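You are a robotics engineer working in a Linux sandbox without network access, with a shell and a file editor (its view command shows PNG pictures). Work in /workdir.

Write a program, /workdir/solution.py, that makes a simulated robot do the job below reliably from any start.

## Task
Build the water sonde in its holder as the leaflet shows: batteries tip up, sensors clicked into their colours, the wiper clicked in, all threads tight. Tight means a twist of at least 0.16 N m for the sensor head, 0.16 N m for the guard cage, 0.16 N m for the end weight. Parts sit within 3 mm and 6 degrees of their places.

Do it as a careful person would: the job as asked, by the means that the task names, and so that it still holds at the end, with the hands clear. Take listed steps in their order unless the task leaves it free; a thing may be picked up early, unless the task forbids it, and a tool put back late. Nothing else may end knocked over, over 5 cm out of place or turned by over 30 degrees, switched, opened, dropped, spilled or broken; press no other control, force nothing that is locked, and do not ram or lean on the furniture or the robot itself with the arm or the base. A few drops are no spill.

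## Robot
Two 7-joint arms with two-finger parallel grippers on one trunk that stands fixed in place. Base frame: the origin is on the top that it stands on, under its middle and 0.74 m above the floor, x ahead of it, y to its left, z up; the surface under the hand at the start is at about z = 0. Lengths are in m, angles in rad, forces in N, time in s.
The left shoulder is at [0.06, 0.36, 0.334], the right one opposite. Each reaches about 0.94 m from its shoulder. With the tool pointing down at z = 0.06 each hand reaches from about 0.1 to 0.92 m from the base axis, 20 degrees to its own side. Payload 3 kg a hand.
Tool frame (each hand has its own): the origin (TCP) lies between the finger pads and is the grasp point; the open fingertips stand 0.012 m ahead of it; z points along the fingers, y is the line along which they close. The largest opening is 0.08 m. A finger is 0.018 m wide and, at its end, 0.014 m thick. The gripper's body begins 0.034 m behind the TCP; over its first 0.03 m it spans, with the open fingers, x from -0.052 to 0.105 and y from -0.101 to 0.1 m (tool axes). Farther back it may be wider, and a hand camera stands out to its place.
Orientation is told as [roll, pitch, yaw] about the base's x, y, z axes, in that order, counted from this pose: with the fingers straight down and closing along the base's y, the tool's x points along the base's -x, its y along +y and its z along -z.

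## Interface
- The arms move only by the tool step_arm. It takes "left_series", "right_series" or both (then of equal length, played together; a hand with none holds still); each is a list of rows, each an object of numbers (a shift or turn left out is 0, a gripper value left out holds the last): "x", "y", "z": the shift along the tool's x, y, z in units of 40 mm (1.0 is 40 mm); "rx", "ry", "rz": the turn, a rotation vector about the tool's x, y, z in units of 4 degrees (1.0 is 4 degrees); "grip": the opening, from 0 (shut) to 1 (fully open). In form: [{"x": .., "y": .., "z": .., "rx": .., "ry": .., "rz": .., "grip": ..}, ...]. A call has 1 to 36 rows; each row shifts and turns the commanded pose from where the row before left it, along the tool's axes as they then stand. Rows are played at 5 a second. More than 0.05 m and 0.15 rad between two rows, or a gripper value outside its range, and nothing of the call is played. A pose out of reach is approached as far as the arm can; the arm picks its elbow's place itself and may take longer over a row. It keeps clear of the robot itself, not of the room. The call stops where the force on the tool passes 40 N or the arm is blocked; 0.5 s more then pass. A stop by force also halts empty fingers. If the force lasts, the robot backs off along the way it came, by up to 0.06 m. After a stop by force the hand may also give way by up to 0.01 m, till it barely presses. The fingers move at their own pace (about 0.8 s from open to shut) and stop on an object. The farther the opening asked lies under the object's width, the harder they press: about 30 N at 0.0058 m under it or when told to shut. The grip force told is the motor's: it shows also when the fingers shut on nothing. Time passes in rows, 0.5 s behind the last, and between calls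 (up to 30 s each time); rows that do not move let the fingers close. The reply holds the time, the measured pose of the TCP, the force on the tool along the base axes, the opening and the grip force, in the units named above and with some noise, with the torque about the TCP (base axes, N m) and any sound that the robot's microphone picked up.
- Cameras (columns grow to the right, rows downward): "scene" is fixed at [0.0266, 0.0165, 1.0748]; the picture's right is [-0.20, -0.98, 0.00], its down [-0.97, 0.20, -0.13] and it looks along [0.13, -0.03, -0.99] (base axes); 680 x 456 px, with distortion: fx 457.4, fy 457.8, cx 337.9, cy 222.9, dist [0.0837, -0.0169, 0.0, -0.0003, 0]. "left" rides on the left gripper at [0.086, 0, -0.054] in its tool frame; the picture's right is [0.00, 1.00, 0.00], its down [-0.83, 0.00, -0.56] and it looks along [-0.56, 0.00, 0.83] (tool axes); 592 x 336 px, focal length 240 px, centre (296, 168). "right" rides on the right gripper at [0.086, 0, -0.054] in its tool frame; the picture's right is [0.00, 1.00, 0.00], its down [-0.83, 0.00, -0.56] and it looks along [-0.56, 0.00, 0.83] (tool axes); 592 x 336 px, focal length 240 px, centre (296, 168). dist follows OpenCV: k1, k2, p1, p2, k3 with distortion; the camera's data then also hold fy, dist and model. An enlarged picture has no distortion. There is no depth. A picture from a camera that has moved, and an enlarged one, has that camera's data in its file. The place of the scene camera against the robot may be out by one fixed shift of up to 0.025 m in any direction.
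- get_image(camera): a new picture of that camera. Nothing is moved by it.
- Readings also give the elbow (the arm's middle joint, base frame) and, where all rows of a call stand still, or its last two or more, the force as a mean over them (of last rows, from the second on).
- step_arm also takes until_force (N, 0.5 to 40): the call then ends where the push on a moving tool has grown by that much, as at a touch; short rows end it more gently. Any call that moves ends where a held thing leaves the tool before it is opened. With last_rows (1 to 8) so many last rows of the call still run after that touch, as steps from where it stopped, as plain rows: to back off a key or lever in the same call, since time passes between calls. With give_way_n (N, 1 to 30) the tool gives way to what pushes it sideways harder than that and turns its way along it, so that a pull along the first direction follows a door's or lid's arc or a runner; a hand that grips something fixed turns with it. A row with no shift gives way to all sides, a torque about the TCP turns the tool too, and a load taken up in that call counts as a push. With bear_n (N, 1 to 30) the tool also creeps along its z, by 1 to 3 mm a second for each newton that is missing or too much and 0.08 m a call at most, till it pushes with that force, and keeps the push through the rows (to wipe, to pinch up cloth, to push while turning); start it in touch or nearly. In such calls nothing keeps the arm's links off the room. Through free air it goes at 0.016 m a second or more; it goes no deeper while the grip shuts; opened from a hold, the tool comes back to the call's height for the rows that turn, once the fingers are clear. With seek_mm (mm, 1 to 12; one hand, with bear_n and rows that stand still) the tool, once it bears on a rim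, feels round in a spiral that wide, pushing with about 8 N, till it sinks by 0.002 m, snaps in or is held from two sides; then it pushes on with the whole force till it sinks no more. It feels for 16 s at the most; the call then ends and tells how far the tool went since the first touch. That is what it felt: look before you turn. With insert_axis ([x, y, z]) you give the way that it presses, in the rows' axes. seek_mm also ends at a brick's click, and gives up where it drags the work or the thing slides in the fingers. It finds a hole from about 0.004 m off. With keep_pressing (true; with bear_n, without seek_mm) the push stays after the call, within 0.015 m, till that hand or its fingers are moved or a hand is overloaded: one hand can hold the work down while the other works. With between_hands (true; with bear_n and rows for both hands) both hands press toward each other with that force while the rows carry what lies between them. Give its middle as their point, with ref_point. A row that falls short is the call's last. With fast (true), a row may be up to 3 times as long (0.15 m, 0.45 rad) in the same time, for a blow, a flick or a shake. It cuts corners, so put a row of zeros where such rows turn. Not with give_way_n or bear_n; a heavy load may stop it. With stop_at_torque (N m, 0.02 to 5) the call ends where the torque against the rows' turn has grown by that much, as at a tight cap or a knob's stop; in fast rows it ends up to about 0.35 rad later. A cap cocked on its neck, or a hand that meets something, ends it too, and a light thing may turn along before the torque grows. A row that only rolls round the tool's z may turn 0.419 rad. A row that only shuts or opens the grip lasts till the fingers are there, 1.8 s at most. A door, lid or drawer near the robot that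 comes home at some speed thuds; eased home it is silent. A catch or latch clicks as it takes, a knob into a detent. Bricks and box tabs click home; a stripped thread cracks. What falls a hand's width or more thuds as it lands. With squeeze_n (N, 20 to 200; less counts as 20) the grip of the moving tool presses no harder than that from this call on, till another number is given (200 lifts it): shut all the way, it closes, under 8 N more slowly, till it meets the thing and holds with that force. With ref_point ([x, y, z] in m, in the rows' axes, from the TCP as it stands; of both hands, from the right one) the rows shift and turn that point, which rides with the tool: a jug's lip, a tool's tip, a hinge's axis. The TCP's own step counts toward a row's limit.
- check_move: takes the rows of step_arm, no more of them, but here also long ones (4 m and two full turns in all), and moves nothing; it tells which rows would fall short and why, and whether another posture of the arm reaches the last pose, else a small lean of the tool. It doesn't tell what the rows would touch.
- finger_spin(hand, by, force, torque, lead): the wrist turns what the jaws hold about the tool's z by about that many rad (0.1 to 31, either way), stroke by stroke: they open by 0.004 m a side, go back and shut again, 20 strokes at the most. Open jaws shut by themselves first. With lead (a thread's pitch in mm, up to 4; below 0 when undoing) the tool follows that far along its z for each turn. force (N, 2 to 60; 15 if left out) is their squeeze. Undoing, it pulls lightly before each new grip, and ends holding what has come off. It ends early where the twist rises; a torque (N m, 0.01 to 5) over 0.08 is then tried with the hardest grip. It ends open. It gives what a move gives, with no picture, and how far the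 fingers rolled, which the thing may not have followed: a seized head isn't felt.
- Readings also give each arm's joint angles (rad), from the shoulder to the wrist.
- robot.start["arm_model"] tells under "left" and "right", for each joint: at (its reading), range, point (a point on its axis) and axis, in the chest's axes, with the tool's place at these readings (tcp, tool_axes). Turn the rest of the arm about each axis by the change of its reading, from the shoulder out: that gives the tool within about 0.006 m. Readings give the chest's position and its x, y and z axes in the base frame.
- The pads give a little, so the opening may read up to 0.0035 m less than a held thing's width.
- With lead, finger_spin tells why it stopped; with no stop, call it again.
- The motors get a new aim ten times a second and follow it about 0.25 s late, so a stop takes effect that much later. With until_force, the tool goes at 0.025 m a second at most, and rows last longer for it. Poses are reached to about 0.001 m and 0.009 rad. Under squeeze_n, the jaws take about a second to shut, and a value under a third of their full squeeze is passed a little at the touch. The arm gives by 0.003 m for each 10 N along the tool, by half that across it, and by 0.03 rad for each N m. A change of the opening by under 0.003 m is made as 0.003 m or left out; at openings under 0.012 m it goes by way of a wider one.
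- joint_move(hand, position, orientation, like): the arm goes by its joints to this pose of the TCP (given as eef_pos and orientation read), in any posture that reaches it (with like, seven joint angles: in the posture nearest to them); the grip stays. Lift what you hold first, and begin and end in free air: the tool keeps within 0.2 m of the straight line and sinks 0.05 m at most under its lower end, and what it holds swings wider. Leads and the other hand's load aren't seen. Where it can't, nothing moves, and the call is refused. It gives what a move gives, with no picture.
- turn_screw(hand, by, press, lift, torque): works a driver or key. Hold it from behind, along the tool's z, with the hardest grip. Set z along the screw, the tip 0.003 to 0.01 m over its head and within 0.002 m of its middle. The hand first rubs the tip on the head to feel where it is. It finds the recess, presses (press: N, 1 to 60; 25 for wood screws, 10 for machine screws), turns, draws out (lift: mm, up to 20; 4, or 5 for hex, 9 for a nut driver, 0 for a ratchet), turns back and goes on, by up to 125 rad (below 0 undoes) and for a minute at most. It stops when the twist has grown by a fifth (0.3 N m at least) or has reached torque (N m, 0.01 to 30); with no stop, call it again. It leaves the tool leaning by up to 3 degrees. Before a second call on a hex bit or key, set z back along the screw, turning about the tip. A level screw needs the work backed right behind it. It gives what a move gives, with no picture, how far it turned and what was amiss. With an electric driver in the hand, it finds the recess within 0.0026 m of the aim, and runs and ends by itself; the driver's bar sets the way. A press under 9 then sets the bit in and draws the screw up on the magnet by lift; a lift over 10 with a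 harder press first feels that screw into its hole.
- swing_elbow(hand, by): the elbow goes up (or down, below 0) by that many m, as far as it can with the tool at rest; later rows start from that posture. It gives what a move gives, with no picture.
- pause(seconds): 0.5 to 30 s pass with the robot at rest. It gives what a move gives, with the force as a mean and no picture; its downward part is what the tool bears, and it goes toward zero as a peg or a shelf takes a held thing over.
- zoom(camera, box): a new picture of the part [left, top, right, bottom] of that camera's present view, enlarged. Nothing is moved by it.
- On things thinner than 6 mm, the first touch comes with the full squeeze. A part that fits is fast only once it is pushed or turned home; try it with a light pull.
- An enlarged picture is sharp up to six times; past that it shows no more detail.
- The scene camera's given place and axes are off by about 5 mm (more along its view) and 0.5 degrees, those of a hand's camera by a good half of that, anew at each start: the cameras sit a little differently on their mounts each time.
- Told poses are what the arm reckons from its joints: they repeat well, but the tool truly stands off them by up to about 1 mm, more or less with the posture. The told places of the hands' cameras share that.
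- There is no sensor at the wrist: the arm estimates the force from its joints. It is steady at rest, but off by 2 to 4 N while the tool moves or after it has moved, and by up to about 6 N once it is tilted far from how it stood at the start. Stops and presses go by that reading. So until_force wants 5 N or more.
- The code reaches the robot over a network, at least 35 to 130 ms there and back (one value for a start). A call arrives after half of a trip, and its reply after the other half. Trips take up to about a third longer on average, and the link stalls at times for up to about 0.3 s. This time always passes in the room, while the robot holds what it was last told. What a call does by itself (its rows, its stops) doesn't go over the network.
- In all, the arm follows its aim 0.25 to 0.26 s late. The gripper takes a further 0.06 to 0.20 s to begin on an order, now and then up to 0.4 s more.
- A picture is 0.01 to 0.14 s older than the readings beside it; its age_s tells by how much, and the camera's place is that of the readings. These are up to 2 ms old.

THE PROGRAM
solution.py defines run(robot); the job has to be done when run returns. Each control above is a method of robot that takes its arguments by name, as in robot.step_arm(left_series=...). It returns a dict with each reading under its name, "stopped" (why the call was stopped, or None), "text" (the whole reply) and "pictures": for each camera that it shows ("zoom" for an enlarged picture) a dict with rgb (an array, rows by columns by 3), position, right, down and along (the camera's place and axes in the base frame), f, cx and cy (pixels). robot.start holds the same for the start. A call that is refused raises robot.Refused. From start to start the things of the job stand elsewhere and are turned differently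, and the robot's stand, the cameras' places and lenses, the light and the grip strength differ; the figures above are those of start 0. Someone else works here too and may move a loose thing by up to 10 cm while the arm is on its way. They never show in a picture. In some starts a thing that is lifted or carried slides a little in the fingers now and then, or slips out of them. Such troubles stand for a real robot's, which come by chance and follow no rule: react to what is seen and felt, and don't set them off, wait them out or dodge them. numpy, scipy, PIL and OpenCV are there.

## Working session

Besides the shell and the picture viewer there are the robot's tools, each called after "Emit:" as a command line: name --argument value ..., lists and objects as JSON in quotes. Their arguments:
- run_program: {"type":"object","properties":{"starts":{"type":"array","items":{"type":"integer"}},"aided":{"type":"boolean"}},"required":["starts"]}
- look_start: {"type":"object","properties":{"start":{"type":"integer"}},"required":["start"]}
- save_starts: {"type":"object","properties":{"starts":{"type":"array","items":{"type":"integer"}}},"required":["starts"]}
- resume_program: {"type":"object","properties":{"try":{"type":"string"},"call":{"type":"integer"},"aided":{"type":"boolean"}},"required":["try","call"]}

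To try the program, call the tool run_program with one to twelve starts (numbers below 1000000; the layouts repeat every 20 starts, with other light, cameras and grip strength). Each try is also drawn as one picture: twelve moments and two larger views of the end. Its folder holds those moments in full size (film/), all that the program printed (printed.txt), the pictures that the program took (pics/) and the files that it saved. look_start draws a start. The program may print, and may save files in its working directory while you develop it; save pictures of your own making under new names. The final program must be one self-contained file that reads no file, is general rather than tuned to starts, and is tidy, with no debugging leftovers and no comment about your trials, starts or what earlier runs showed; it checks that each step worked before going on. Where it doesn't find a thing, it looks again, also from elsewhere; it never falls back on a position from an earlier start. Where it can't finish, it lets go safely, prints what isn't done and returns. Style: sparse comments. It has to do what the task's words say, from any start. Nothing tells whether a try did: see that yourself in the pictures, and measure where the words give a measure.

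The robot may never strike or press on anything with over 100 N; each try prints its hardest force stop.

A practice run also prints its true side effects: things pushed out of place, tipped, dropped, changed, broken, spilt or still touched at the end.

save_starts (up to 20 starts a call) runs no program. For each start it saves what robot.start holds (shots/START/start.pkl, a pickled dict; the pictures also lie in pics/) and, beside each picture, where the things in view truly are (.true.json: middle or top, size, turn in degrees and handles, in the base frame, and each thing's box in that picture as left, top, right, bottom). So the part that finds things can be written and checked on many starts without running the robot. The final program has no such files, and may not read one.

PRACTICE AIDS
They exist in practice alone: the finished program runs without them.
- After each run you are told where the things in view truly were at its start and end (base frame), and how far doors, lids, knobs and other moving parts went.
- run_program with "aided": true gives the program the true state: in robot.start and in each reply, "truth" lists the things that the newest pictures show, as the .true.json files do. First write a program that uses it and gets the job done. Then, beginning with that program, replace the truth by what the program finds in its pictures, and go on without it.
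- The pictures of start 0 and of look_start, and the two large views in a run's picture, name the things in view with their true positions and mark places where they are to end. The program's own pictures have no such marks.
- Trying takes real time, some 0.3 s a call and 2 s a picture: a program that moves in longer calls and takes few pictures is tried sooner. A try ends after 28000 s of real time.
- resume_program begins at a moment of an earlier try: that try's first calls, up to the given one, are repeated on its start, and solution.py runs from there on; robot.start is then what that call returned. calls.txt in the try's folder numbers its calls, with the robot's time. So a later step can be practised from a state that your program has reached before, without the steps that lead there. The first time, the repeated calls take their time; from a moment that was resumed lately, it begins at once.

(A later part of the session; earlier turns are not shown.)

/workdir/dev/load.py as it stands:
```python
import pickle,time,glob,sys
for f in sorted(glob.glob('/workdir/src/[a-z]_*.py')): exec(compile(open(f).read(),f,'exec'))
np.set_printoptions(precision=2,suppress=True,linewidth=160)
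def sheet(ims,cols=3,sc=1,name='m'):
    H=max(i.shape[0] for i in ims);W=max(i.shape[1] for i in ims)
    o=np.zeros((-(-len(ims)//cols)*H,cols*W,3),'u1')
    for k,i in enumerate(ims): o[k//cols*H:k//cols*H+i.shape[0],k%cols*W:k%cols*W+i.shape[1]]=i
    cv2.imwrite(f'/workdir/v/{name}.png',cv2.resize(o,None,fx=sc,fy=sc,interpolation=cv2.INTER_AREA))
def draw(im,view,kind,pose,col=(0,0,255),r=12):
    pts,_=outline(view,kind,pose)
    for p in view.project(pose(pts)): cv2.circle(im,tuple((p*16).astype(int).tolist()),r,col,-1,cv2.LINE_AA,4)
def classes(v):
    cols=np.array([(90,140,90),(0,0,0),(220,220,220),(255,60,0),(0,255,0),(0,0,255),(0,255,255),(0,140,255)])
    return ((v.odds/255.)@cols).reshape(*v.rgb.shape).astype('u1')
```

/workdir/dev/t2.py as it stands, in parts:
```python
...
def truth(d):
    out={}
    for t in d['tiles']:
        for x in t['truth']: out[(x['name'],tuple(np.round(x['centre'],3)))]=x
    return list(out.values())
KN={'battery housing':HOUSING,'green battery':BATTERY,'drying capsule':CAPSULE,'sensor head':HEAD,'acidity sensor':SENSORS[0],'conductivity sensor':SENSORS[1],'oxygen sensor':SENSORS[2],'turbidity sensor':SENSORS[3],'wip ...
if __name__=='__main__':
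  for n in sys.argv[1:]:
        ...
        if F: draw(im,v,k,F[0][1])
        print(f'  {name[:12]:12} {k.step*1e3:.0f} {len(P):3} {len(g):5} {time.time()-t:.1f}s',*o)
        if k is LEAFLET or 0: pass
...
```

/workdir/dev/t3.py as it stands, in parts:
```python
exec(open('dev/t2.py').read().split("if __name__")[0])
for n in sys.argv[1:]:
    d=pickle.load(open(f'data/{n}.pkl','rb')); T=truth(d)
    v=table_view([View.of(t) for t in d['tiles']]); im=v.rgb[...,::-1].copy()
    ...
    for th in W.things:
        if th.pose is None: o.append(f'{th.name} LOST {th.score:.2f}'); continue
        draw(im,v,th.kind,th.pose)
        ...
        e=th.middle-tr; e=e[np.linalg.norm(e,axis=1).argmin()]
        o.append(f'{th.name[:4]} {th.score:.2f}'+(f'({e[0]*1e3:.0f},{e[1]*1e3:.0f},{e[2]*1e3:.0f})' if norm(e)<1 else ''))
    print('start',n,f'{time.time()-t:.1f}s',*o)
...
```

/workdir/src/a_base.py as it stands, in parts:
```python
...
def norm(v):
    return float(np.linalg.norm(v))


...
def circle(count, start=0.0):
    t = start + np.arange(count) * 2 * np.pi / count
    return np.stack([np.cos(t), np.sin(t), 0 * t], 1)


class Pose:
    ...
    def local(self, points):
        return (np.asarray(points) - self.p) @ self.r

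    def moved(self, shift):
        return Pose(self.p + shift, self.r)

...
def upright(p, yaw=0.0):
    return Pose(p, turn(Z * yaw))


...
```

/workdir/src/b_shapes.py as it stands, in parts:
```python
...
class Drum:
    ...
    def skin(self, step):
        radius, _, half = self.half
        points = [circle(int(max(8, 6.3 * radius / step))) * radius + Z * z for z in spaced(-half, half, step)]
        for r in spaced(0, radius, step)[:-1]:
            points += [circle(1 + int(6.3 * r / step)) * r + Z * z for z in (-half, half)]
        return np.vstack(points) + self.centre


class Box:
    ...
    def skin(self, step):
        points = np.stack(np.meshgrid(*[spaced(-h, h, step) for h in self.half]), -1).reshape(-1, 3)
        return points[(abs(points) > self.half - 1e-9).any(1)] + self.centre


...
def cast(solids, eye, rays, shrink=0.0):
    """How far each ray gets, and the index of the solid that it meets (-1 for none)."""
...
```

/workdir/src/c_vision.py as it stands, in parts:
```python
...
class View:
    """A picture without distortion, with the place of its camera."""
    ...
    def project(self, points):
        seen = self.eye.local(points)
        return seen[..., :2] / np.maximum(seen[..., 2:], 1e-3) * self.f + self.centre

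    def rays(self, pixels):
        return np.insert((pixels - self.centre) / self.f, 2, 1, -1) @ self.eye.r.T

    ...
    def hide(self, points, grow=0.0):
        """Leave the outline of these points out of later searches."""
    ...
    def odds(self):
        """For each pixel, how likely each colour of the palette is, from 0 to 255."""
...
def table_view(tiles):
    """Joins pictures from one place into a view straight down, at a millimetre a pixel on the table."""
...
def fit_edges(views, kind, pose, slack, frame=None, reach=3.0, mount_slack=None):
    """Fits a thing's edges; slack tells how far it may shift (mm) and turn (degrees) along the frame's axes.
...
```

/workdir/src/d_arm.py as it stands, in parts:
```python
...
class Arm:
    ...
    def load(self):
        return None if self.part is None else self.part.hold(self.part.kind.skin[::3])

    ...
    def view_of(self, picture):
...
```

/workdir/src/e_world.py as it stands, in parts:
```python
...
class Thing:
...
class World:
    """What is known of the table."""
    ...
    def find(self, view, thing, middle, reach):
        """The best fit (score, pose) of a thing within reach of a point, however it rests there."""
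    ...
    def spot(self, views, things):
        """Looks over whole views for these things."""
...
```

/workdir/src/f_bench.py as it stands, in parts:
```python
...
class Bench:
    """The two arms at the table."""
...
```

Emit:
run_program --starts '[40,42,44,45,48,53]' --aided true

```text
start 40: the program ran to its end; ended at 54 s after 39 calls; force stops 0; side effects: none; picture: runs/021_start40/film.png
truly, at the start (base frame, m): battery housing middle [0.11, 0.22, 0.037], turned -62.0 degrees; green battery middle [0.226, 0.195, 0.025], turned -17.0 degrees; green battery middle [0.426, -0.026, 0.025], turned -160.0 degrees; green battery middle [0.451, 0.222, 0.025], turned -110.0 degrees; green battery middle [0.374, 0.037, 0.025], turned -11.0 degrees; drying capsule middle [0.266, 0.25, 0.036], turned -89.0 degrees; sensor head middle [0.126, 0.12, 0.029], turned -100.0 degrees; acidity sensor middle [0.345, -0.163, 0.032], turned -118.0 degrees; conductivity sensor middle [0.374, -0.229, 0.036], turned -118.0 degrees; oxygen sensor middle [0.324, -0.203, 0.04], turned -118.0 degrees; turbidity sensor middle [0.394, -0.189, 0.044], turned -118.0 degrees; wiper middle [0.2, -0.373, 0.006], turned 138.0 degrees; guard cage middle [0.134, 0.018, 0.029], turned 8.0 degrees; end weight middle [0.357, 0.116, 0.01], turned -92.0 degrees; leaflet middle [0.584, -0.036, 0.133], turned -93.0 degrees; cell block middle [0.265, 0.295, 0.012], turned -89.0 degrees
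truly, at the end (base frame, m): battery housing middle [0.11, 0.22, 0.037], turned -62.0 degrees; green battery middle [0.226, 0.195, 0.025], turned -17.0 degrees; green battery middle [0.426, -0.026, 0.025], turned -160.0 degrees; green battery middle [0.451, 0.222, 0.025], turned -110.0 degrees; green battery middle [0.374, 0.037, 0.025], turned -11.0 degrees; drying capsule middle [0.266, 0.25, 0.036], turned -89.0 degrees; sensor head middle [0.126, 0.12, 0.029], turned -100.0 degrees; acidity sensor middle [0.345, -0.163, 0.032], turned -118.0 degrees; turbidity sensor middle [0.394, -0.189, 0.044], turned -118.0 degrees; wiper middle [0.2, -0.373, 0.006], turned 138.0 degrees; guard cage middle [0.134, 0.018, 0.029], turned 8.0 degrees; end weight middle [0.357, 0.116, 0.01], turned -92.0 degrees; sensor block middle [0.349, -0.216, 0.015], turned -118.0 degrees; leaflet middle [0.584, -0.036, 0.133], turned -93.0 degrees; cell block middle [0.265, 0.295, 0.012], turned -89.0 degrees
cpu 5.1 [281.09  -1.04   0.  ]
the left camera could not be set on the holder
left 10 [281.09  -1.04   0.  ] [0. 0. 0.] [0. 0. 0.]
right 13 [279.94  -0.3   -0.02] [-0.69  1.11 -1.82] [ 0.2  -0.01  0.03]

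start 42: the program ran to its end; ended at 83 s after 57 calls; force stops 0; side effects: none; picture: runs/021_start42/film.png
truly, at the start (base frame, m): battery housing middle [0.409, 0.059, 0.037], turned -65.0 degrees; green battery middle [0.133, 0.111, 0.025], turned 10.0 degrees; green battery middle [0.307, 0.175, 0.025], turned -95.0 degrees; green battery middle [0.34, 0.133, 0.025], turned -35.0 degrees; green battery middle [0.403, 0.159, 0.025], turned 26.0 degrees; drying capsule middle [0.297, 0.32, 0.036], turned -97.0 degrees; sensor head middle [0.106, 0.189, 0.029], turned 84.0 degrees; acidity sensor middle [0.249, -0.183, 0.032], turned -100.0 degrees; conductivity sensor middle [0.296, -0.237, 0.036], turned -100.0 degrees; oxygen sensor middle [0.241, -0.227, 0.04], turned -100.0 degrees; turbidity sensor middle [0.304, -0.193, 0.044], turned -100.0 degrees; wiper middle [0.276, -0.348, 0.006], turned -89.0 degrees; guard cage middle [0.405, -0.124, 0.029], turned 94.0 degrees; end weight middle [0.108, 0.045, 0.01], turned -169.0 degrees; leaflet middle [0.586, 0.078, 0.133], turned -88.0 degrees; sample bottle middle [0.66, -0.37, 0.068], turned -107.0 degrees
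truly, at the end (base frame, m): battery housing middle [0.409, 0.059, 0.037], turned -65.0 degrees; green battery middle [0.133, 0.111, 0.025], turned 10.0 degrees; green battery middle [0.307, 0.175, 0.025], turned -95.0 degrees; green battery middle [0.34, 0.133, 0.025], turned -35.0 degrees; green battery middle [0.403, 0.159, 0.025], turned 26.0 degrees; drying capsule middle [0.297, 0.32, 0.036], turned -97.0 degrees; sensor head middle [0.106, 0.189, 0.029], turned 84.0 degrees; guard cage middle [0.405, -0.124, 0.029], turned 94.0 degrees; end weight middle [0.108, 0.045, 0.01], turned -169.0 degrees; leaflet middle [0.586, 0.078, 0.133], turned -88.0 degrees; cell block middle [0.302, 0.364, 0.012], turned -97.0 degrees
cpu 5.4 [288.14  52.25   0.  ]
the left camera could not be set on the holder
left 14 [288.14  52.25   0.  ] [0. 0. 0.] [0. 0. 0.]
the right camera could not be set on the holder
right 20 [288.14  52.25   0.  ] [0. 0. 0.] [0. 0. 0.]

start 44: the program ran to its end; ended at 46 s after 30 calls; force stops 0; side effects: none; picture: runs/021_start44/film.png
truly, at the start (base frame, m): battery housing middle [0.253, 0.283, 0.037], turned 44.0 degrees; green battery middle [0.569, 0.1, 0.025], turned -74.0 degrees; green battery middle [0.462, 0.01, 0.025], turned 38.0 degrees; green battery middle [0.419, -0.057, 0.025], turned 53.0 degrees; green battery middle [0.114, 0.177, 0.025], turned -6.0 degrees; drying capsule middle [0.374, 0.072, 0.036], turned -99.0 degrees; sensor head middle [0.519, -0.149, 0.029], turned -112.0 degrees; acidity sensor middle [0.306, -0.438, 0.032], turned -72.0 degrees; conductivity sensor middle [0.373, -0.463, 0.036], turned -72.0 degrees; oxygen sensor middle [0.32, -0.48, 0.04], turned -72.0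 degrees; turbidity sensor middle [0.359, -0.42, 0.044], turned -72.0 degrees; wiper middle [0.5, -0.471, 0.006], turned 111.0 degrees; guard cage middle [0.339, -0.319, 0.029], turned -106.0 degrees; end weight middle [0.196, -0.189, 0.01], turned 101.0 degrees; leaflet middle [0.673, -0.187, 0.133], turned -89.0 degrees; sensor block middle [0.347, -0.471, 0.015], turned -72.0 degrees
truly, at the end (base frame, m): battery housing middle [0.253, 0.283, 0.037], turned 44.0 degrees; green battery middle [0.569, 0.1, 0.025], turned -74.0 degrees; green battery middle [0.462, 0.01, 0.025], turned 38.0 degrees; green battery middle [0.419, -0.057, 0.025], turned 53.0 degrees; green battery middle [0.114, 0.177, 0.025], turned -6.0 degrees; drying capsule middle [0.374, 0.072, 0.036], turned -99.0 degrees; sensor head middle [0.519, -0.149, 0.029], turned -112.0 degrees; acidity sensor middle [0.306, -0.438, 0.032], turned -72.0 degrees; conductivity sensor middle [0.373, -0.463, 0.036], turned -72.0 degrees; oxygen sensor middle [0.32, -0.48, 0.04], turned -72.0 degrees; turbidity sensor middle [0.359, -0.42, 0.044], turned -72.0 degrees; wiper middle [0.5, -0.471, 0.006], turned 111.0 degrees; guard cage middle [0.339, -0.319, 0.029], turned -106.0 degrees; end weight middle [0.196, -0.189, 0.01], turned 101.0 degrees; cell block middle [0.38, 0.117, 0.012], turned -99.0 degrees; leaflet middle [0.673, -0.187, 0.133], turned -89.0 degrees
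cpu 5.3 [ 384.73 -149.58    0.  ]
the left camera could not be set on the holder
left 9 [ 384.73 -149.58    0.  ] [0. 0. 0.] [0. 0. 0.]
the right camera could not be set on the holder
right 10 [ 384.73 -149.58    0.  ] [0. 0. 0.] [0. 0. 0.]

start 45: the program ran to its end; ended at 42 s after 30 calls; force stops 0; side effects: none; picture: runs/021_start45/film.png
truly, at the start (base frame, m): battery housing middle [0.364, 0.329, 0.037], turned -157.0 degrees; green battery middle [0.399, 0.557, 0.025], turned 156.0 degrees; green battery middle [0.411, 0.254, 0.025], turned -157.0 degrees; green battery middle [0.482, 0.215, 0.025], turned -100.0 degrees; green battery middle [0.162, 0.495, 0.025], turned -36.0 degrees; drying capsule middle [0.505, 0.406, 0.036], turned -82.0 degrees; sensor head middle [0.312, 0.044, 0.029], turned 70.0 degrees; acidity sensor middle [0.371, -0.045, 0.032], turned -106.0 degrees; conductivity sensor middle [0.412, -0.104, 0.036], turned -106.0 degrees; oxygen sensor middle [0.358, -0.088, 0.04], turned -106.0 degrees; turbidity sensor middle [0.424, -0.06, 0.044], turned -106.0 degrees; wiper middle [0.208, 0.072, 0.006], turned -132.0 degrees; guard cage middle [0.274, -0.293, 0.029], turned 117.0 degrees; end weight middle [0.252, -0.075, 0.01], turned 128.0 degrees; cell block middle [0.499, 0.451, 0.012], turned -82.0 degrees; leaflet middle [0.686, 0.044, 0.133], turned -91.0 degrees
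truly, at the end (base frame, m): battery housing middle [0.364, 0.329, 0.037], turned -157.0 degrees; green battery middle [0.399, 0.557, 0.025], turned 156.0 degrees; green battery middle [0.411, 0.254, 0.025], turned -157.0 degrees; green battery middle [0.482, 0.215, 0.025], turned -100.0 degrees; drying capsule middle [0.505, 0.406, 0.036], turned -82.0 degrees; sensor head middle [0.312, 0.044, 0.029], turned 70.0 degrees; acidity sensor middle [0.371, -0.045, 0.032], turned -106.0 degrees; conductivity sensor middle [0.412, -0.104, 0.036], turned -106.0 degrees; oxygen sensor middle [0.358, -0.088, 0.04], turned -106.0 degrees; turbidity sensor middle [0.424, -0.06, 0.044], turned -106.0 degrees; wiper middle [0.208, 0.072, 0.006], turned -132.0 degrees; end weight middle [0.252, -0.075, 0.01], turned 128.0 degrees; sensor block middle [0.385, -0.096, 0.015], turned -106.0 degrees; leaflet middle [0.686, 0.044, 0.133], turned -91.0 degrees; cell block middle [0.499, 0.451, 0.012], turned -82.0 degrees
cpu 5.1 [388.04 150.37  -0.  ]
the left camera could not be set on the holder
left 9 [388.04 150.37  -0.  ] [0. 0. 0.] [0. 0. 0.]
the right camera could not be set on the holder
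right 10 [388.04 150.37  -0.  ] [0. 0. 0.] [0. 0. 0.]

start 48: the program crashed; ended at 47 s after 35 calls; force stops 0; side effects: none; picture: runs/021_start48/film.png
truly, at the start (base frame, m): battery housing middle [0.343, -0.089, 0.037], turned 121.0 degrees; green battery middle [0.21, 0.159, 0.025], turned 70.0 degrees; green battery middle [0.382, 0.161, 0.025], turned 66.0 degrees; green battery middle [0.146, 0.137, 0.025], turned 45.0 degrees; green battery middle [0.357, 0.416, 0.025], turned 154.0 degrees; drying capsule middle [0.246, 0.261, 0.036], turned -89.0 degrees; sensor head middle [0.277, 0.155, 0.029], turned 98.0 degrees; acidity sensor middle [0.242, -0.245, 0.032], turned -90.0 degrees; conductivity sensor middle [0.298, -0.29, 0.036], turned -90.0 degrees; oxygen sensor middle [0.242, -0.29, 0.04], turned -90.0 degrees; turbidity sensor middle [0.298, -0.245, 0.044], turned -90.0 degrees; wiper middle [0.142, 0.042, 0.006], turned -48.0 degrees; guard cage middle [0.155, -0.212, 0.029], turned 79.0 degrees; end weight middle [0.393, -0.222, 0.01], turned -129.0 degrees; leaflet middle [0.551, 0.059, 0.133], turned -83.0 degrees; sample bottle middle [0.66, -0.42, 0.068], turned -107.0 degrees
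truly, at the end (base frame, m): battery housing middle [0.343, -0.089, 0.037], turned 121.0 degrees; green battery middle [0.21, 0.159, 0.025], turned 70.0 degrees; green battery middle [0.382, 0.161, 0.025], turned 66.0 degrees; green battery middle [0.146, 0.137, 0.025], turned 45.0 degrees; green battery middle [0.357, 0.416, 0.025], turned 154.0 degrees; drying capsule middle [0.246, 0.261, 0.036], turned -89.0 degrees; sensor head middle [0.277, 0.155, 0.029], turned 98.0 degrees; acidity sensor middle [0.242, -0.245, 0.032], turned -90.0 degrees; conductivity sensor middle [0.298, -0.29, 0.036], turned -90.0 degrees; oxygen sensor middle [0.242, -0.29, 0.04], turned -90.0 degrees; turbidity sensor middle [0.298, -0.245, 0.044], turned -90.0 degrees; wiper middle [0.142, 0.042, 0.006], turned -48.0 degrees; guard cage middle [0.155, -0.212, 0.029], turned 79.0 degrees; end weight middle [0.393, -0.222, 0.01], turned -129.0 degrees; leaflet middle [0.551, 0.059, 0.133], turned -83.0 degrees; sensor block middle [0.27, -0.29, 0.015], turned -90.0 degrees
cpu 5.3 [285.28  -5.31  -0.  ]
the left camera could not be set on the holder
left 14 [285.28  -5.31  -0.  ] [0. 0. 0.] [0. 0. 0.]
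Traceback (most recent call last):
  File "solution.py", line 14, in run
    B.park(B.other(a))
    ~~~~~~^^^^^^^^^^^^
  File "/workdir/src/f_bench.py", line 51, in park
    self.travel(arm, PARK)
    ~~~~~~~~~~~^^^^^^^^^^^
  File "/workdir/src/f_bench.py", line 47, in travel
    raise Trouble(f"the {arm.name} arm finds no way")
<run_path>.Trouble: the left arm finds no way

start 53: the program ran to its end; ended at 84 s after 57 calls; force stops 0; side effects: none; picture: runs/021_start53/film.png
truly, at the start (base frame, m): battery housing middle [0.408, -0.051, 0.037], turned -125.0 degrees; green battery middle [0.155, 0.243, 0.025], turned -85.0 degrees; green battery middle [0.433, 0.088, 0.025], turned 76.0 degrees; green battery middle [0.359, 0.186, 0.025], turned -163.0 degrees; green battery middle [0.158, -0.017, 0.025], turned -143.0 degrees; drying capsule middle [0.256, 0.175, 0.036], turned -87.0 degrees; sensor head middle [0.323, 0.071, 0.029], turned 82.0 degrees; acidity sensor middle [0.142, -0.194, 0.032], turned -70.0 degrees; conductivity sensor middle [0.21, -0.218, 0.036], turned -70.0 degrees; oxygen sensor middle [0.157, -0.237, 0.04], turned -70.0 degrees; turbidity sensor middle [0.195, -0.175, 0.044], turned -70.0 degrees; wiper middle [0.428, -0.186, 0.006], turned 151.0 degrees; guard cage middle [0.381, -0.349, 0.029], turned -125.0 degrees; end weight middle [0.34, -0.17, 0.01], turned -65.0 degrees; leaflet middle [0.591, 0.033, 0.133], turned -89.0 degrees; sample bottle middle [0.66, -0.47, 0.068], turned -107.0 degrees
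truly, at the end (base frame, m): battery housing middle [0.408, -0.051, 0.037], turned -125.0 degrees; green battery middle [0.155, 0.243, 0.025], turned -85.0 degrees; green battery middle [0.433, 0.088, 0.025], turned 76.0 degrees; green battery middle [0.359, 0.186, 0.025], turned -163.0 degrees; green battery middle [0.158, -0.017, 0.025], turned -143.0 degrees; drying capsule middle [0.256, 0.175, 0.036], turned -87.0 degrees; sensor head middle [0.323, 0.071, 0.029], turned 82.0 degrees; acidity sensor middle [0.142, -0.194, 0.032], turned -70.0 degrees; conductivity sensor middle [0.21, -0.218, 0.036], turned -70.0 degrees; oxygen sensor middle [0.157, -0.237, 0.04], turned -70.0 degrees; turbidity sensor middle [0.195, -0.175, 0.044], turned -70.0 degrees; wiper middle [0.428, -0.186, 0.006], turned 151.0 degrees; guard cage middle [0.381, -0.349, 0.029], turned -125.0 degrees; end weight middle [0.34, -0.17, 0.01], turned -65.0 degrees; sensor block middle [0.184, -0.227, 0.015], turned -70.0 degrees; leaflet middle [0.591, 0.033, 0.133], turned -89.0 degrees
cpu 5.6 [277.25 -47.58   0.  ]
left 14 [279.97 -50.14  -0.03] [-1.   -0.66 -3.75] [0.23 0.16 0.13]
right 20 [279.9  -49.71  -0.02] [-0.27 -0.26 -0.32] [-0.26 -0.26 -0.06]
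```

```bash
cd /workdir && for n in 40 42 44 45 48 53; do cp runs/021_start$n/data.pkl data/h$n.pkl; done; cat > dev/t4.py <<'E'
exec(open('dev/t2.py').read().split("if __name__")[0])
def setup(n):
    log,model=pickle.load(open(f'data/h{n}.pkl','rb'))
    st=pickle.load(open(f'shots/{int(n)%20}/start.pkl','rb'))
    class R: start=st
    B=Bench(R); T={}
    for e in log:
        for x in e[3] or []: T[(x['name'],tuple(x['centre']))]=x
    def view(k):
        B.link.readings=log[k][2]; return B.arms[HANDS.index(log[k][0])].view_of(log[k][1])
    def mosaic(k):
        v=table_view([view(k+i) for i in range(4)])
        for s in POST[:3]: v.hide(s.skin(1.))
        for a in B.arms: v.hide(ARM_BASE[0].skin(1.)+a.chain.shoulder*[1,1,0])
        return v
    return B,log,list(T.values()),view,mosaic
if __name__=='__main__':
  ims=[]
  for n in sys.argv[1:]:
    B,log,T,view,mosaic=setup(n); V=[mosaic(0),mosaic(4)]; I=[v.rgb[...,::-1].copy() for v in V]
    W=B.world; t=time.time(); W.spot(V,W.things); o=[]
    for th in W.things:
        if th.pose is None: o.append(f'{th.name} LOST {th.score:.2f}'); continue
        for im,v in zip(I,V): draw(im,v,th.kind,th.pose,r=20 if th is W.leaflet else 12)
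        tr=np.array([x['centre'] for x in T if KN.get(x['name']) is th.kind]+[[9,9,9]])
        e=th.middle-tr; e=e[np.linalg.norm(e,axis=1).argmin()]
        o.append(f'{th.name[:4]} {th.score:.2f}'+(f'({e[0]*1e3:.0f},{e[1]*1e3:.0f},{e[2]*1e3:.0f})' if norm(e)<1 else ''))
    print('start',n,f'{time.time()-t:.1f}s',*o)
    ims+=I
  sheet(ims[-4:],2,0.7)
E
python dev/t4.py 40 42 45 53 44 48
```

```text
start 40 24.2s leaflet LOST 0.51 hold 0.87 bloc 0.90 bloc 0.82 sens 0.81(2,0,0) batt 0.76(2,0,-0) guar 0.69(2,0,0) end  0.81(1,-2,0) drying capsule LOST 0.44 batt 0.84(1,-0,0) batt 0.84(1,-1,0) batt 0.82(0,2,0) batt 0.74(1,0,0) wipe 0.67(2,-1,-0) red sensor LOST 0.27 yell 0.63(-0,7,-0) gree 0.67(-0,6,-1) whit 0.70(1,4,-1)
start 42 19.9s leaf 0.59(-50,-1,-1) hold 0.88 bloc 0.87 bloc 0.80 sens 0.85(8,2,0) batt 0.92(8,3,0) guar 0.71(-2,3,0) end  0.82(9,1,0) drying capsule LOST 0.00 batt 0.85(7,3,0) batt 0.85(7,3,0) batt 0.84(9,1,0) batt 0.79(7,4,0) wipe 0.75(9,3,-0) red sensor LOST 0.27 yellow sensor LOST 0.31 gree 0.61(-2,7,-1) whit 0.67(8,3,-1)
start 45 19.1s leaflet LOST 0.25 hold 0.81 bloc 0.81 bloc 0.80 sens 0.77(1,-3,0) batt 0.78(9,-1,0) guar 0.75(3,-1,0) end  0.74(3,-3,0) dryi 0.61(8,-2,-0) batt 0.83(0,-3,0) batt 0.82(11,-2,0) batt 0.77(8,-0,0) batt 0.73(9,-2,0) wipe 0.62(2,-2,-0) red sensor LOST 0.21 yellow sensor LOST 0.20 green sensor LOST 0.54 whit 0.60(0,-4,-1)
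start 53 20.9s leaf 0.63(-43,6,-1) hold 0.88 bloc 0.82(5,-1,-1) bloc 0.67 sens 0.86(-3,3,0) batt 0.89(-3,2,0) guar 0.79(-1,1,0) end  0.79(-3,3,0) dryi 0.85(-3,2,-0) batt 0.88(-3,3,0) batt 0.86(-3,3,0) batt 0.82(-3,4,0) batt 0.75(5,-1,0) wipe 0.67(4,-1,-0) red sensor LOST 0.47 yell 0.67(5,3,-0) green sensor LOST 0.42 whit 0.69(5,-0,-1)
start 44 18.5s leaflet LOST 0.46 hold 0.67 bloc 0.74 bloc 0.71 sens 0.72(7,-1,0) batt 0.74(5,2,0) guard cage LOST 0.45 end  0.76(5,-6,0) drying capsule LOST 0.27 batt 0.81(7,-9,0) batt 0.69(7,-0,0) batt 0.66(6,-1,0) batt 0.65(7,-0,0) wiper LOST 0.39 red sensor LOST 0.00 yellow sensor LOST 0.33 green sensor LOST 0.28 whit 0.56(62,540,-9)
start 48 21.9s leaf 0.58(-44,-0,-1) hold 0.87 bloc 0.86 bloc 0.84 sens 0.80(6,-5,0) batt 0.87(4,-2,-0) guar 0.80(6,-4,0) end  0.83(5,-6,0) drying capsule LOST 0.31 batt 0.87(6,-6,0) batt 0.85(6,-3,0) batt 0.85(6,-6,0) batt 0.79(4,-6,0) wipe 0.72(5,-4,-0) red sensor LOST 0.41 yellow sensor LOST 0.29 green sensor LOST 0.32 whit 0.78(5,-4,-1)
```

View /workdir/v/m.png

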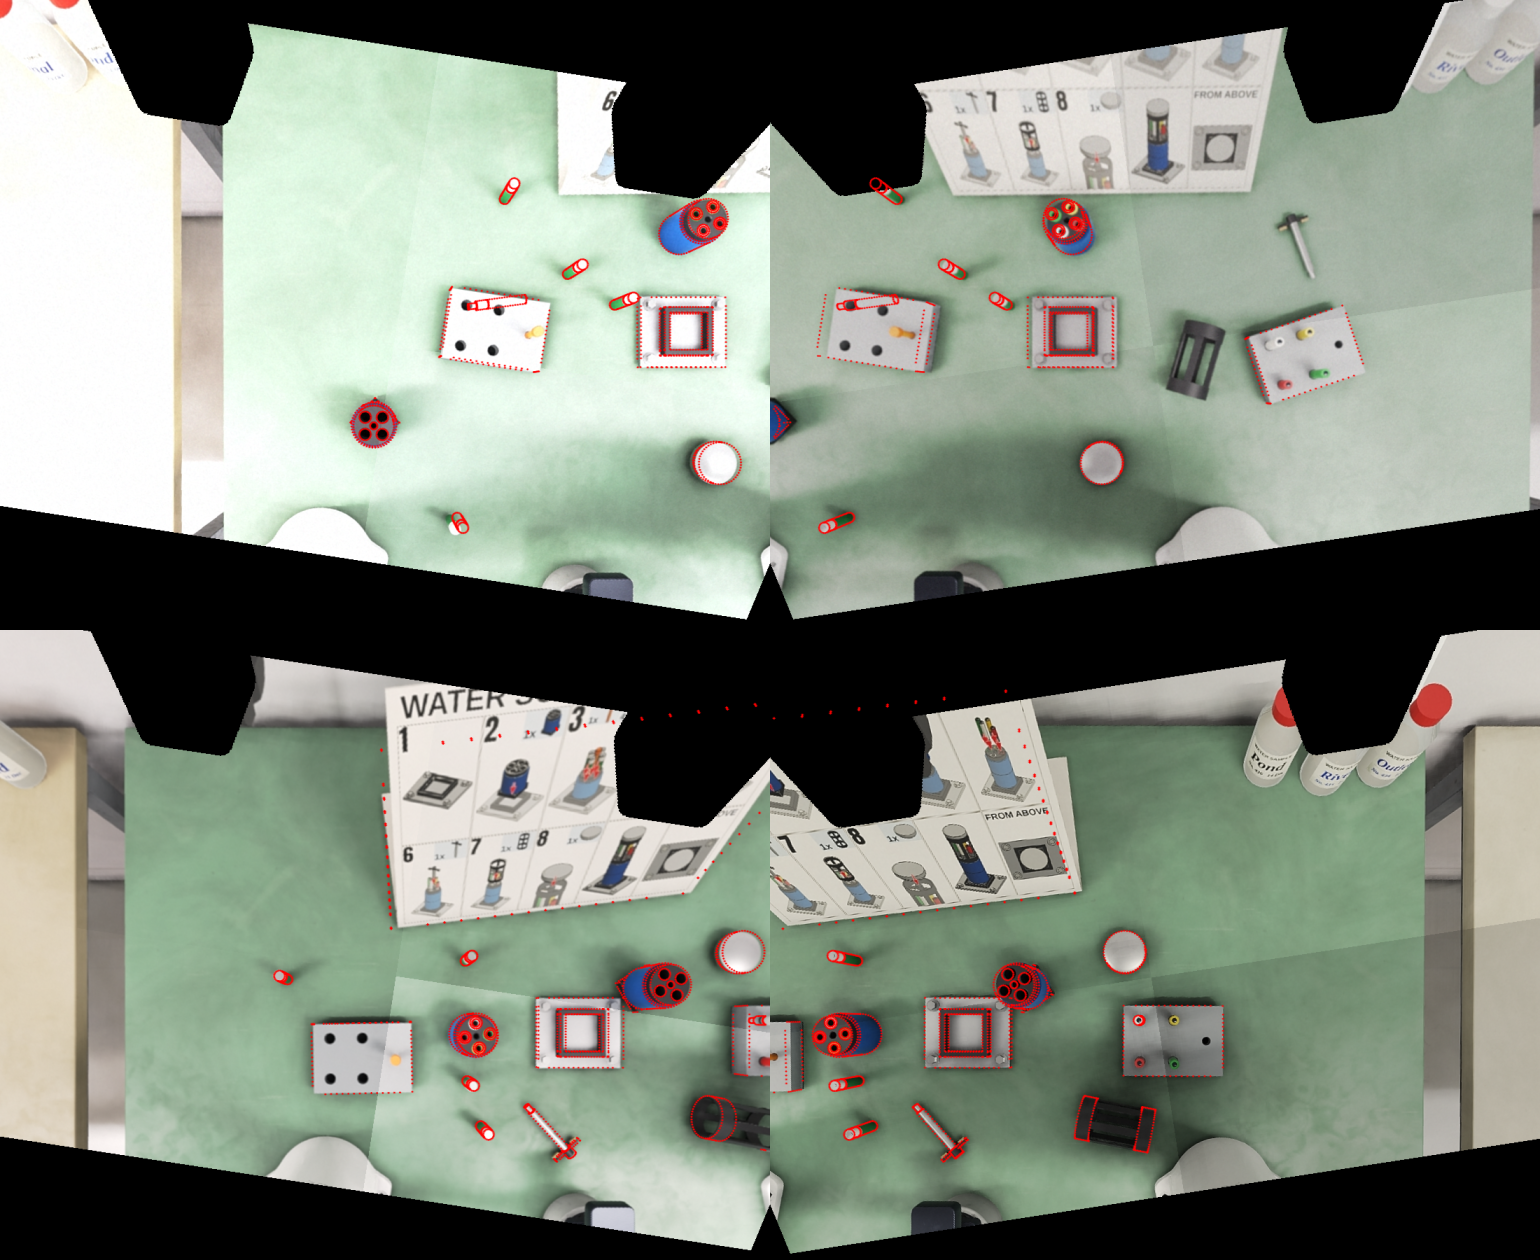

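```bash
cd /workdir && cat > dev/t5.py <<'E'
exec(open('dev/t4.py').read().split("if __name__=='__main__':\n  ims")[0])
ims=[]
for n in (40,42,44,45,48,53):
    B,log,T,view,mosaic=setup(n); V=[mosaic(0),mosaic(4)]
    row=[]
    for name in ('drying capsule','oxygen sensor'):
        p=np.array([x['centre'] for x in T if x['name']==name][0]); p=p if name[0]=='d' else np.mean([x['centre'] for x in T if x['name'].endswith(' sensor')],0)
        v=V[0 if name[0]=='d' else 1]; c=v.project(p).astype(int)
        for a in (v.rgb[...,::-1],classes(v)): row.append(cv2.resize(a[c[1]-60:c[1]+60,c[0]-60:c[0]+60],None,fx=1.6,fy=1.6))
    ims+=row
    for v in V:
        m=(v.odds[:,0]>200)&(v.hidden.ravel()==0); g=(v.odds[:,2]>200)&(v.hidden.ravel()==0)
        print(n,'mat',np.median(v.rgb.reshape(-1,3)[m],0),'grey',np.median(v.rgb.reshape(-1,3)[g],0),end=' | ')
    print()
sheet(ims,8)
E
python dev/t5.py
```

```text
40 mat [138. 170. 151.] grey [212. 210. 210.] | 40 mat [124. 155. 135.] grey [201. 199. 198.] | 
42 mat [153. 186. 160.] grey [222. 225. 225.] | 42 mat [138. 171. 145.] grey [221. 220. 217.] | 
44 mat [214. 238. 217.] grey [254. 254. 254.] | 44 mat [154. 171. 152.] grey [203. 200. 198.] | 
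45 mat [171. 194. 180.] grey [205. 202. 207.] | 45 mat [161. 188. 174.] grey [191. 188. 194.] | 
48 mat [138. 169. 140.] grey [222. 218. 214.] | 48 mat [114. 140. 113.] grey [189. 186. 175.] | 
53 mat [125. 166. 144.] grey [202. 215. 221.] | 53 mat [129. 158. 130.] grey [209. 205. 198.] | 
```

View /workdir/v/m.png

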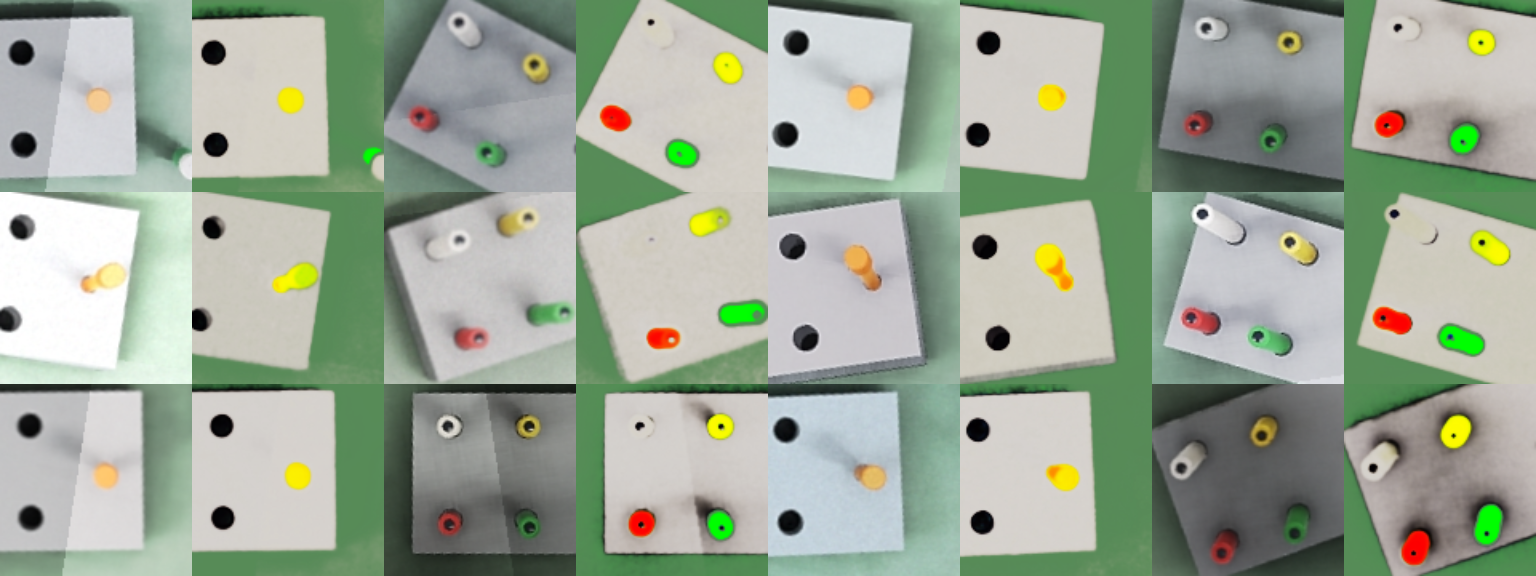

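```bash
cd /workdir && cat > dev/t6.py <<'E'
exec(open('dev/t4.py').read().split("if __name__=='__main__':\n  ims")[0])
def sets():
    for n in (40,42,44,45,48,53):
        B,log,T,view,mosaic=setup(n)
        for k in (0,4): yield f'{n}.{k}',mosaic(k),T
    for n in range(20,26):
        d=pickle.load(open(f'data/{n}.pkl','rb'))
        for k in (0,2,4,6): yield f'{n}.h{k}',View.of(d['hand'][k]),truth(d)
out=[]
rng=np.random.default_rng(0)
for name,v,T in sets():
    W=World(); S={}; offs=[]
    items=[]
    for x in T:
        k=KN.get(x['name'])
        if k is None or k in (LEAFLET,WIPER): continue
        c=np.array(x['centre']); px=v.project(c)
        if not ((px>25)&(px<v.size-25)).all() or v.hidden[int(px[1]),int(px[0])]: continue
        if k in SENSORS+[CAPSULE]: items.append((k,upright([c[0],c[1],.005]),False)); continue
        s,p=W.find(v,Thing('',k),c,0.02)
        if s>0.6:
            p=fit_edges([v],k,p,[3,3,0,0,0,3])[0]; items.append((k,p,True)); offs.append((c,(p(k.middle)-c)*[1,1,0]))
    for k,p,ok in items:
        if not ok:
            if not offs: continue
            p=p.moved(min(offs,key=lambda o:norm(o[0]-p.p))[1]); p,sh,_=fit_edges([v],k,p,[2,2,0,0,0,0],reach=2.5)
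        px=v.project(p(k.skin)); lo,hi=np.clip(px.min(0),0,v.size-1).astype(int),np.clip(px.max(0),0,v.size-1).astype(int)
        g=np.stack(np.meshgrid(np.arange(lo[0],hi[0]+1),np.arange(lo[1],hi[1]+1)),-1); rays=v.rays(g.reshape(-1,2).astype(float))
        d,i=cast(k.solids,p.local(v.eye.p),rays@p.r); i[v.eye.p[2]+rays[:,2]*d<(0.031 if not ok else -1)]=-1
        names=np.array([s.colour for s in k.solids]+['none'])[i].reshape(g.shape[:2])
        bl=cv2.GaussianBlur(v.rgb.astype('f4'),(0,0),.7)
        for c in set(names.ravel())-{'none','any'}:
            m=cv2.erode(np.uint8(names==c),np.ones((3,3),'u1'))>0; q=g[m]; q=q[v.hidden[q[:,1],q[:,0]]==0]
            if c=='black' and k in SENSORS: c='dot'
            if len(q): S.setdefault(c,[]).append(rng.permutation(bl[q[:,1],q[:,0]])[:60])
    m=(v.odds[:,0]>110)&(v.hidden.ravel()==0); S['mat']=[rng.permutation(bl.reshape(-1,3)[m])[:400]]
    out.append((name,{c:np.vstack(a) for c,a in S.items()}))
pickle.dump(out,open('data/colours.pkl','wb'))
E
time python dev/t6.py; cat > dev/t7.py <<'E'
exec(open('dev/load.py').read())
out=pickle.load(open('data/colours.pkl','rb'))
cols={'mat':(90,160,90),'black':(0,0,0),'dot':(90,90,90),'dark':(60,0,60),'grey':(170,170,170),'white':(200,130,200),'blue':(255,60,0),'green':(0,220,0),'red':(0,0,255),'yellow':(0,210,210),'orange':(0,130,255)}
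ims=[]
for top in (9999,285):
    im=np.full((640,640,3),255,'u1'); im2=im.copy(); A={}
    for name,S in out:
        f=lambda a:np.log((a+10)/(top-a))
        def marks(a): l=f(a); return np.stack([l[:,0]-l[:,1],l[:,2]-l[:,1],l.mean(1)],1)
        m=np.median(marks(S['mat']),0)
        for c,a in S.items():
            k=marks(a)-m; A.setdefault(c,[]).append(k)
            for p in k[::3]:
                cv2.circle(im,(int(280+p[0]*130),int(330-p[1]*130)),1,cols[c],-1)
                if c in('mat','black','grey','white','green','dot','dark'): cv2.circle(im2,(int(320+(p[0]+p[1])*130),int(260-p[2]*80)),1,cols[c],-1)
    ims+=[im,im2]
for c,a in A.items(): a=np.vstack(a); print(c,len(a),*np.percentile(a,[8,50,92],axis=0).T)
sheet(ims,4,0.7)
E
python dev/t7.py
```

```text
Traceback (most recent call last):
  File "/workdir/dev/t6.py", line 36, in <module>
    m=(v.odds[:,0]>110)&(v.hidden.ravel()==0); S['mat']=[rng.permutation(bl.reshape(-1,3)[m])[:400]]
                                                                         ~~~~~~~~~~~~~~~~^^^
IndexError: boolean index did not match indexed array along axis 0; size of axis is 990000 but size of corresponding boolean axis is 198912

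real	0m14.279s
user	0m13.833s
sys	0m0.312s
Traceback (most recent call last):
  File "/workdir/dev/t7.py", line 2, in <module>
    out=pickle.load(open('data/colours.pkl','rb'))
                    ~~~~^^^^^^^^^^^^^^^^^^^^^^^^^
FileNotFoundError: [Errno 2] No such file or directory: 'data/colours.pkl'
```

View /workdir/v/m.png

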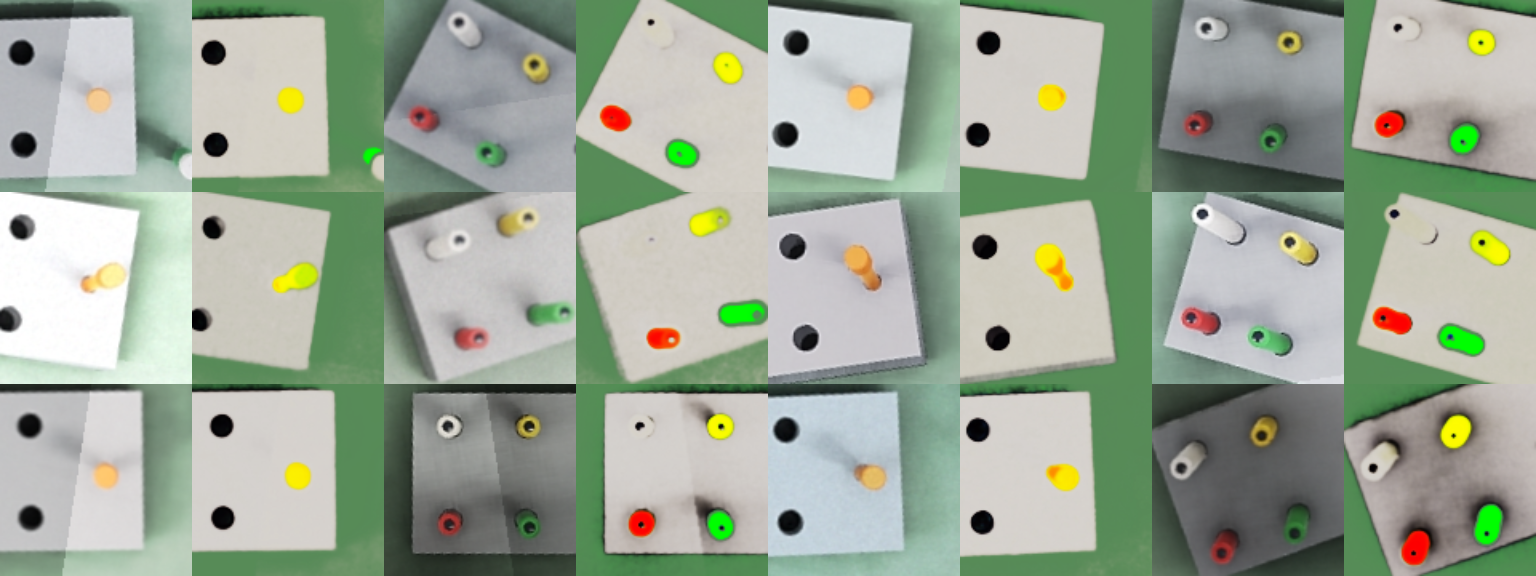

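```bash
cd /workdir && python - <<'E'
s=open('dev/t6.py').read()
s=s.replace("        bl=cv2.GaussianBlur(v.rgb.astype('f4'),(0,0),.7)\n","").replace("    W=World(); S={}; offs=[]\n","    W=World(); S={}; offs=[]; bl=cv2.GaussianBlur(v.rgb.astype('f4'),(0,0),.7)\n")
open('dev/t6.py','w').write(s)
E
python dev/t6.py && python dev/t7.py
```

```text
black 1800 [0.25 0.39 0.55] [0.21 0.36 0.5 ] [-2.93 -1.44 -0.89]
blue 1440 [-0.52 -0.37 -0.11] [0.89 1.18 1.47] [-1.62 -1.07 -0.65]
white 4787 [0.28 0.39 0.49] [0.19 0.29 0.43] [0.25 0.7  1.4 ]
green 3748 [-0.97 -0.64 -0.27] [-0.78 -0.42 -0.19] [-1.78 -1.2  -0.55]
orange 600 [0.94 1.39 1.85] [-1.15 -0.87 -0.49] [-0.64  0.05  0.73]
red 846 [1.16 1.93 2.53] [0.23 0.29 0.35] [-1.5  -0.88 -0.31]
dot 652 [-0.36  0.38  1.31] [-0.49  0.31  0.44] [-1.87 -1.29 -0.35]
mat 14400 [-0.06  0.    0.09] [-0.06  0.    0.07] [-0.52  0.    0.24]
yellow 682 [0.45 0.6  0.76] [-1.62 -1.17 -0.61] [-0.82  0.04  0.75]
grey 300 [0.25 0.38 0.52] [0.24 0.43 0.48] [-1.44  0.69  0.97]
```

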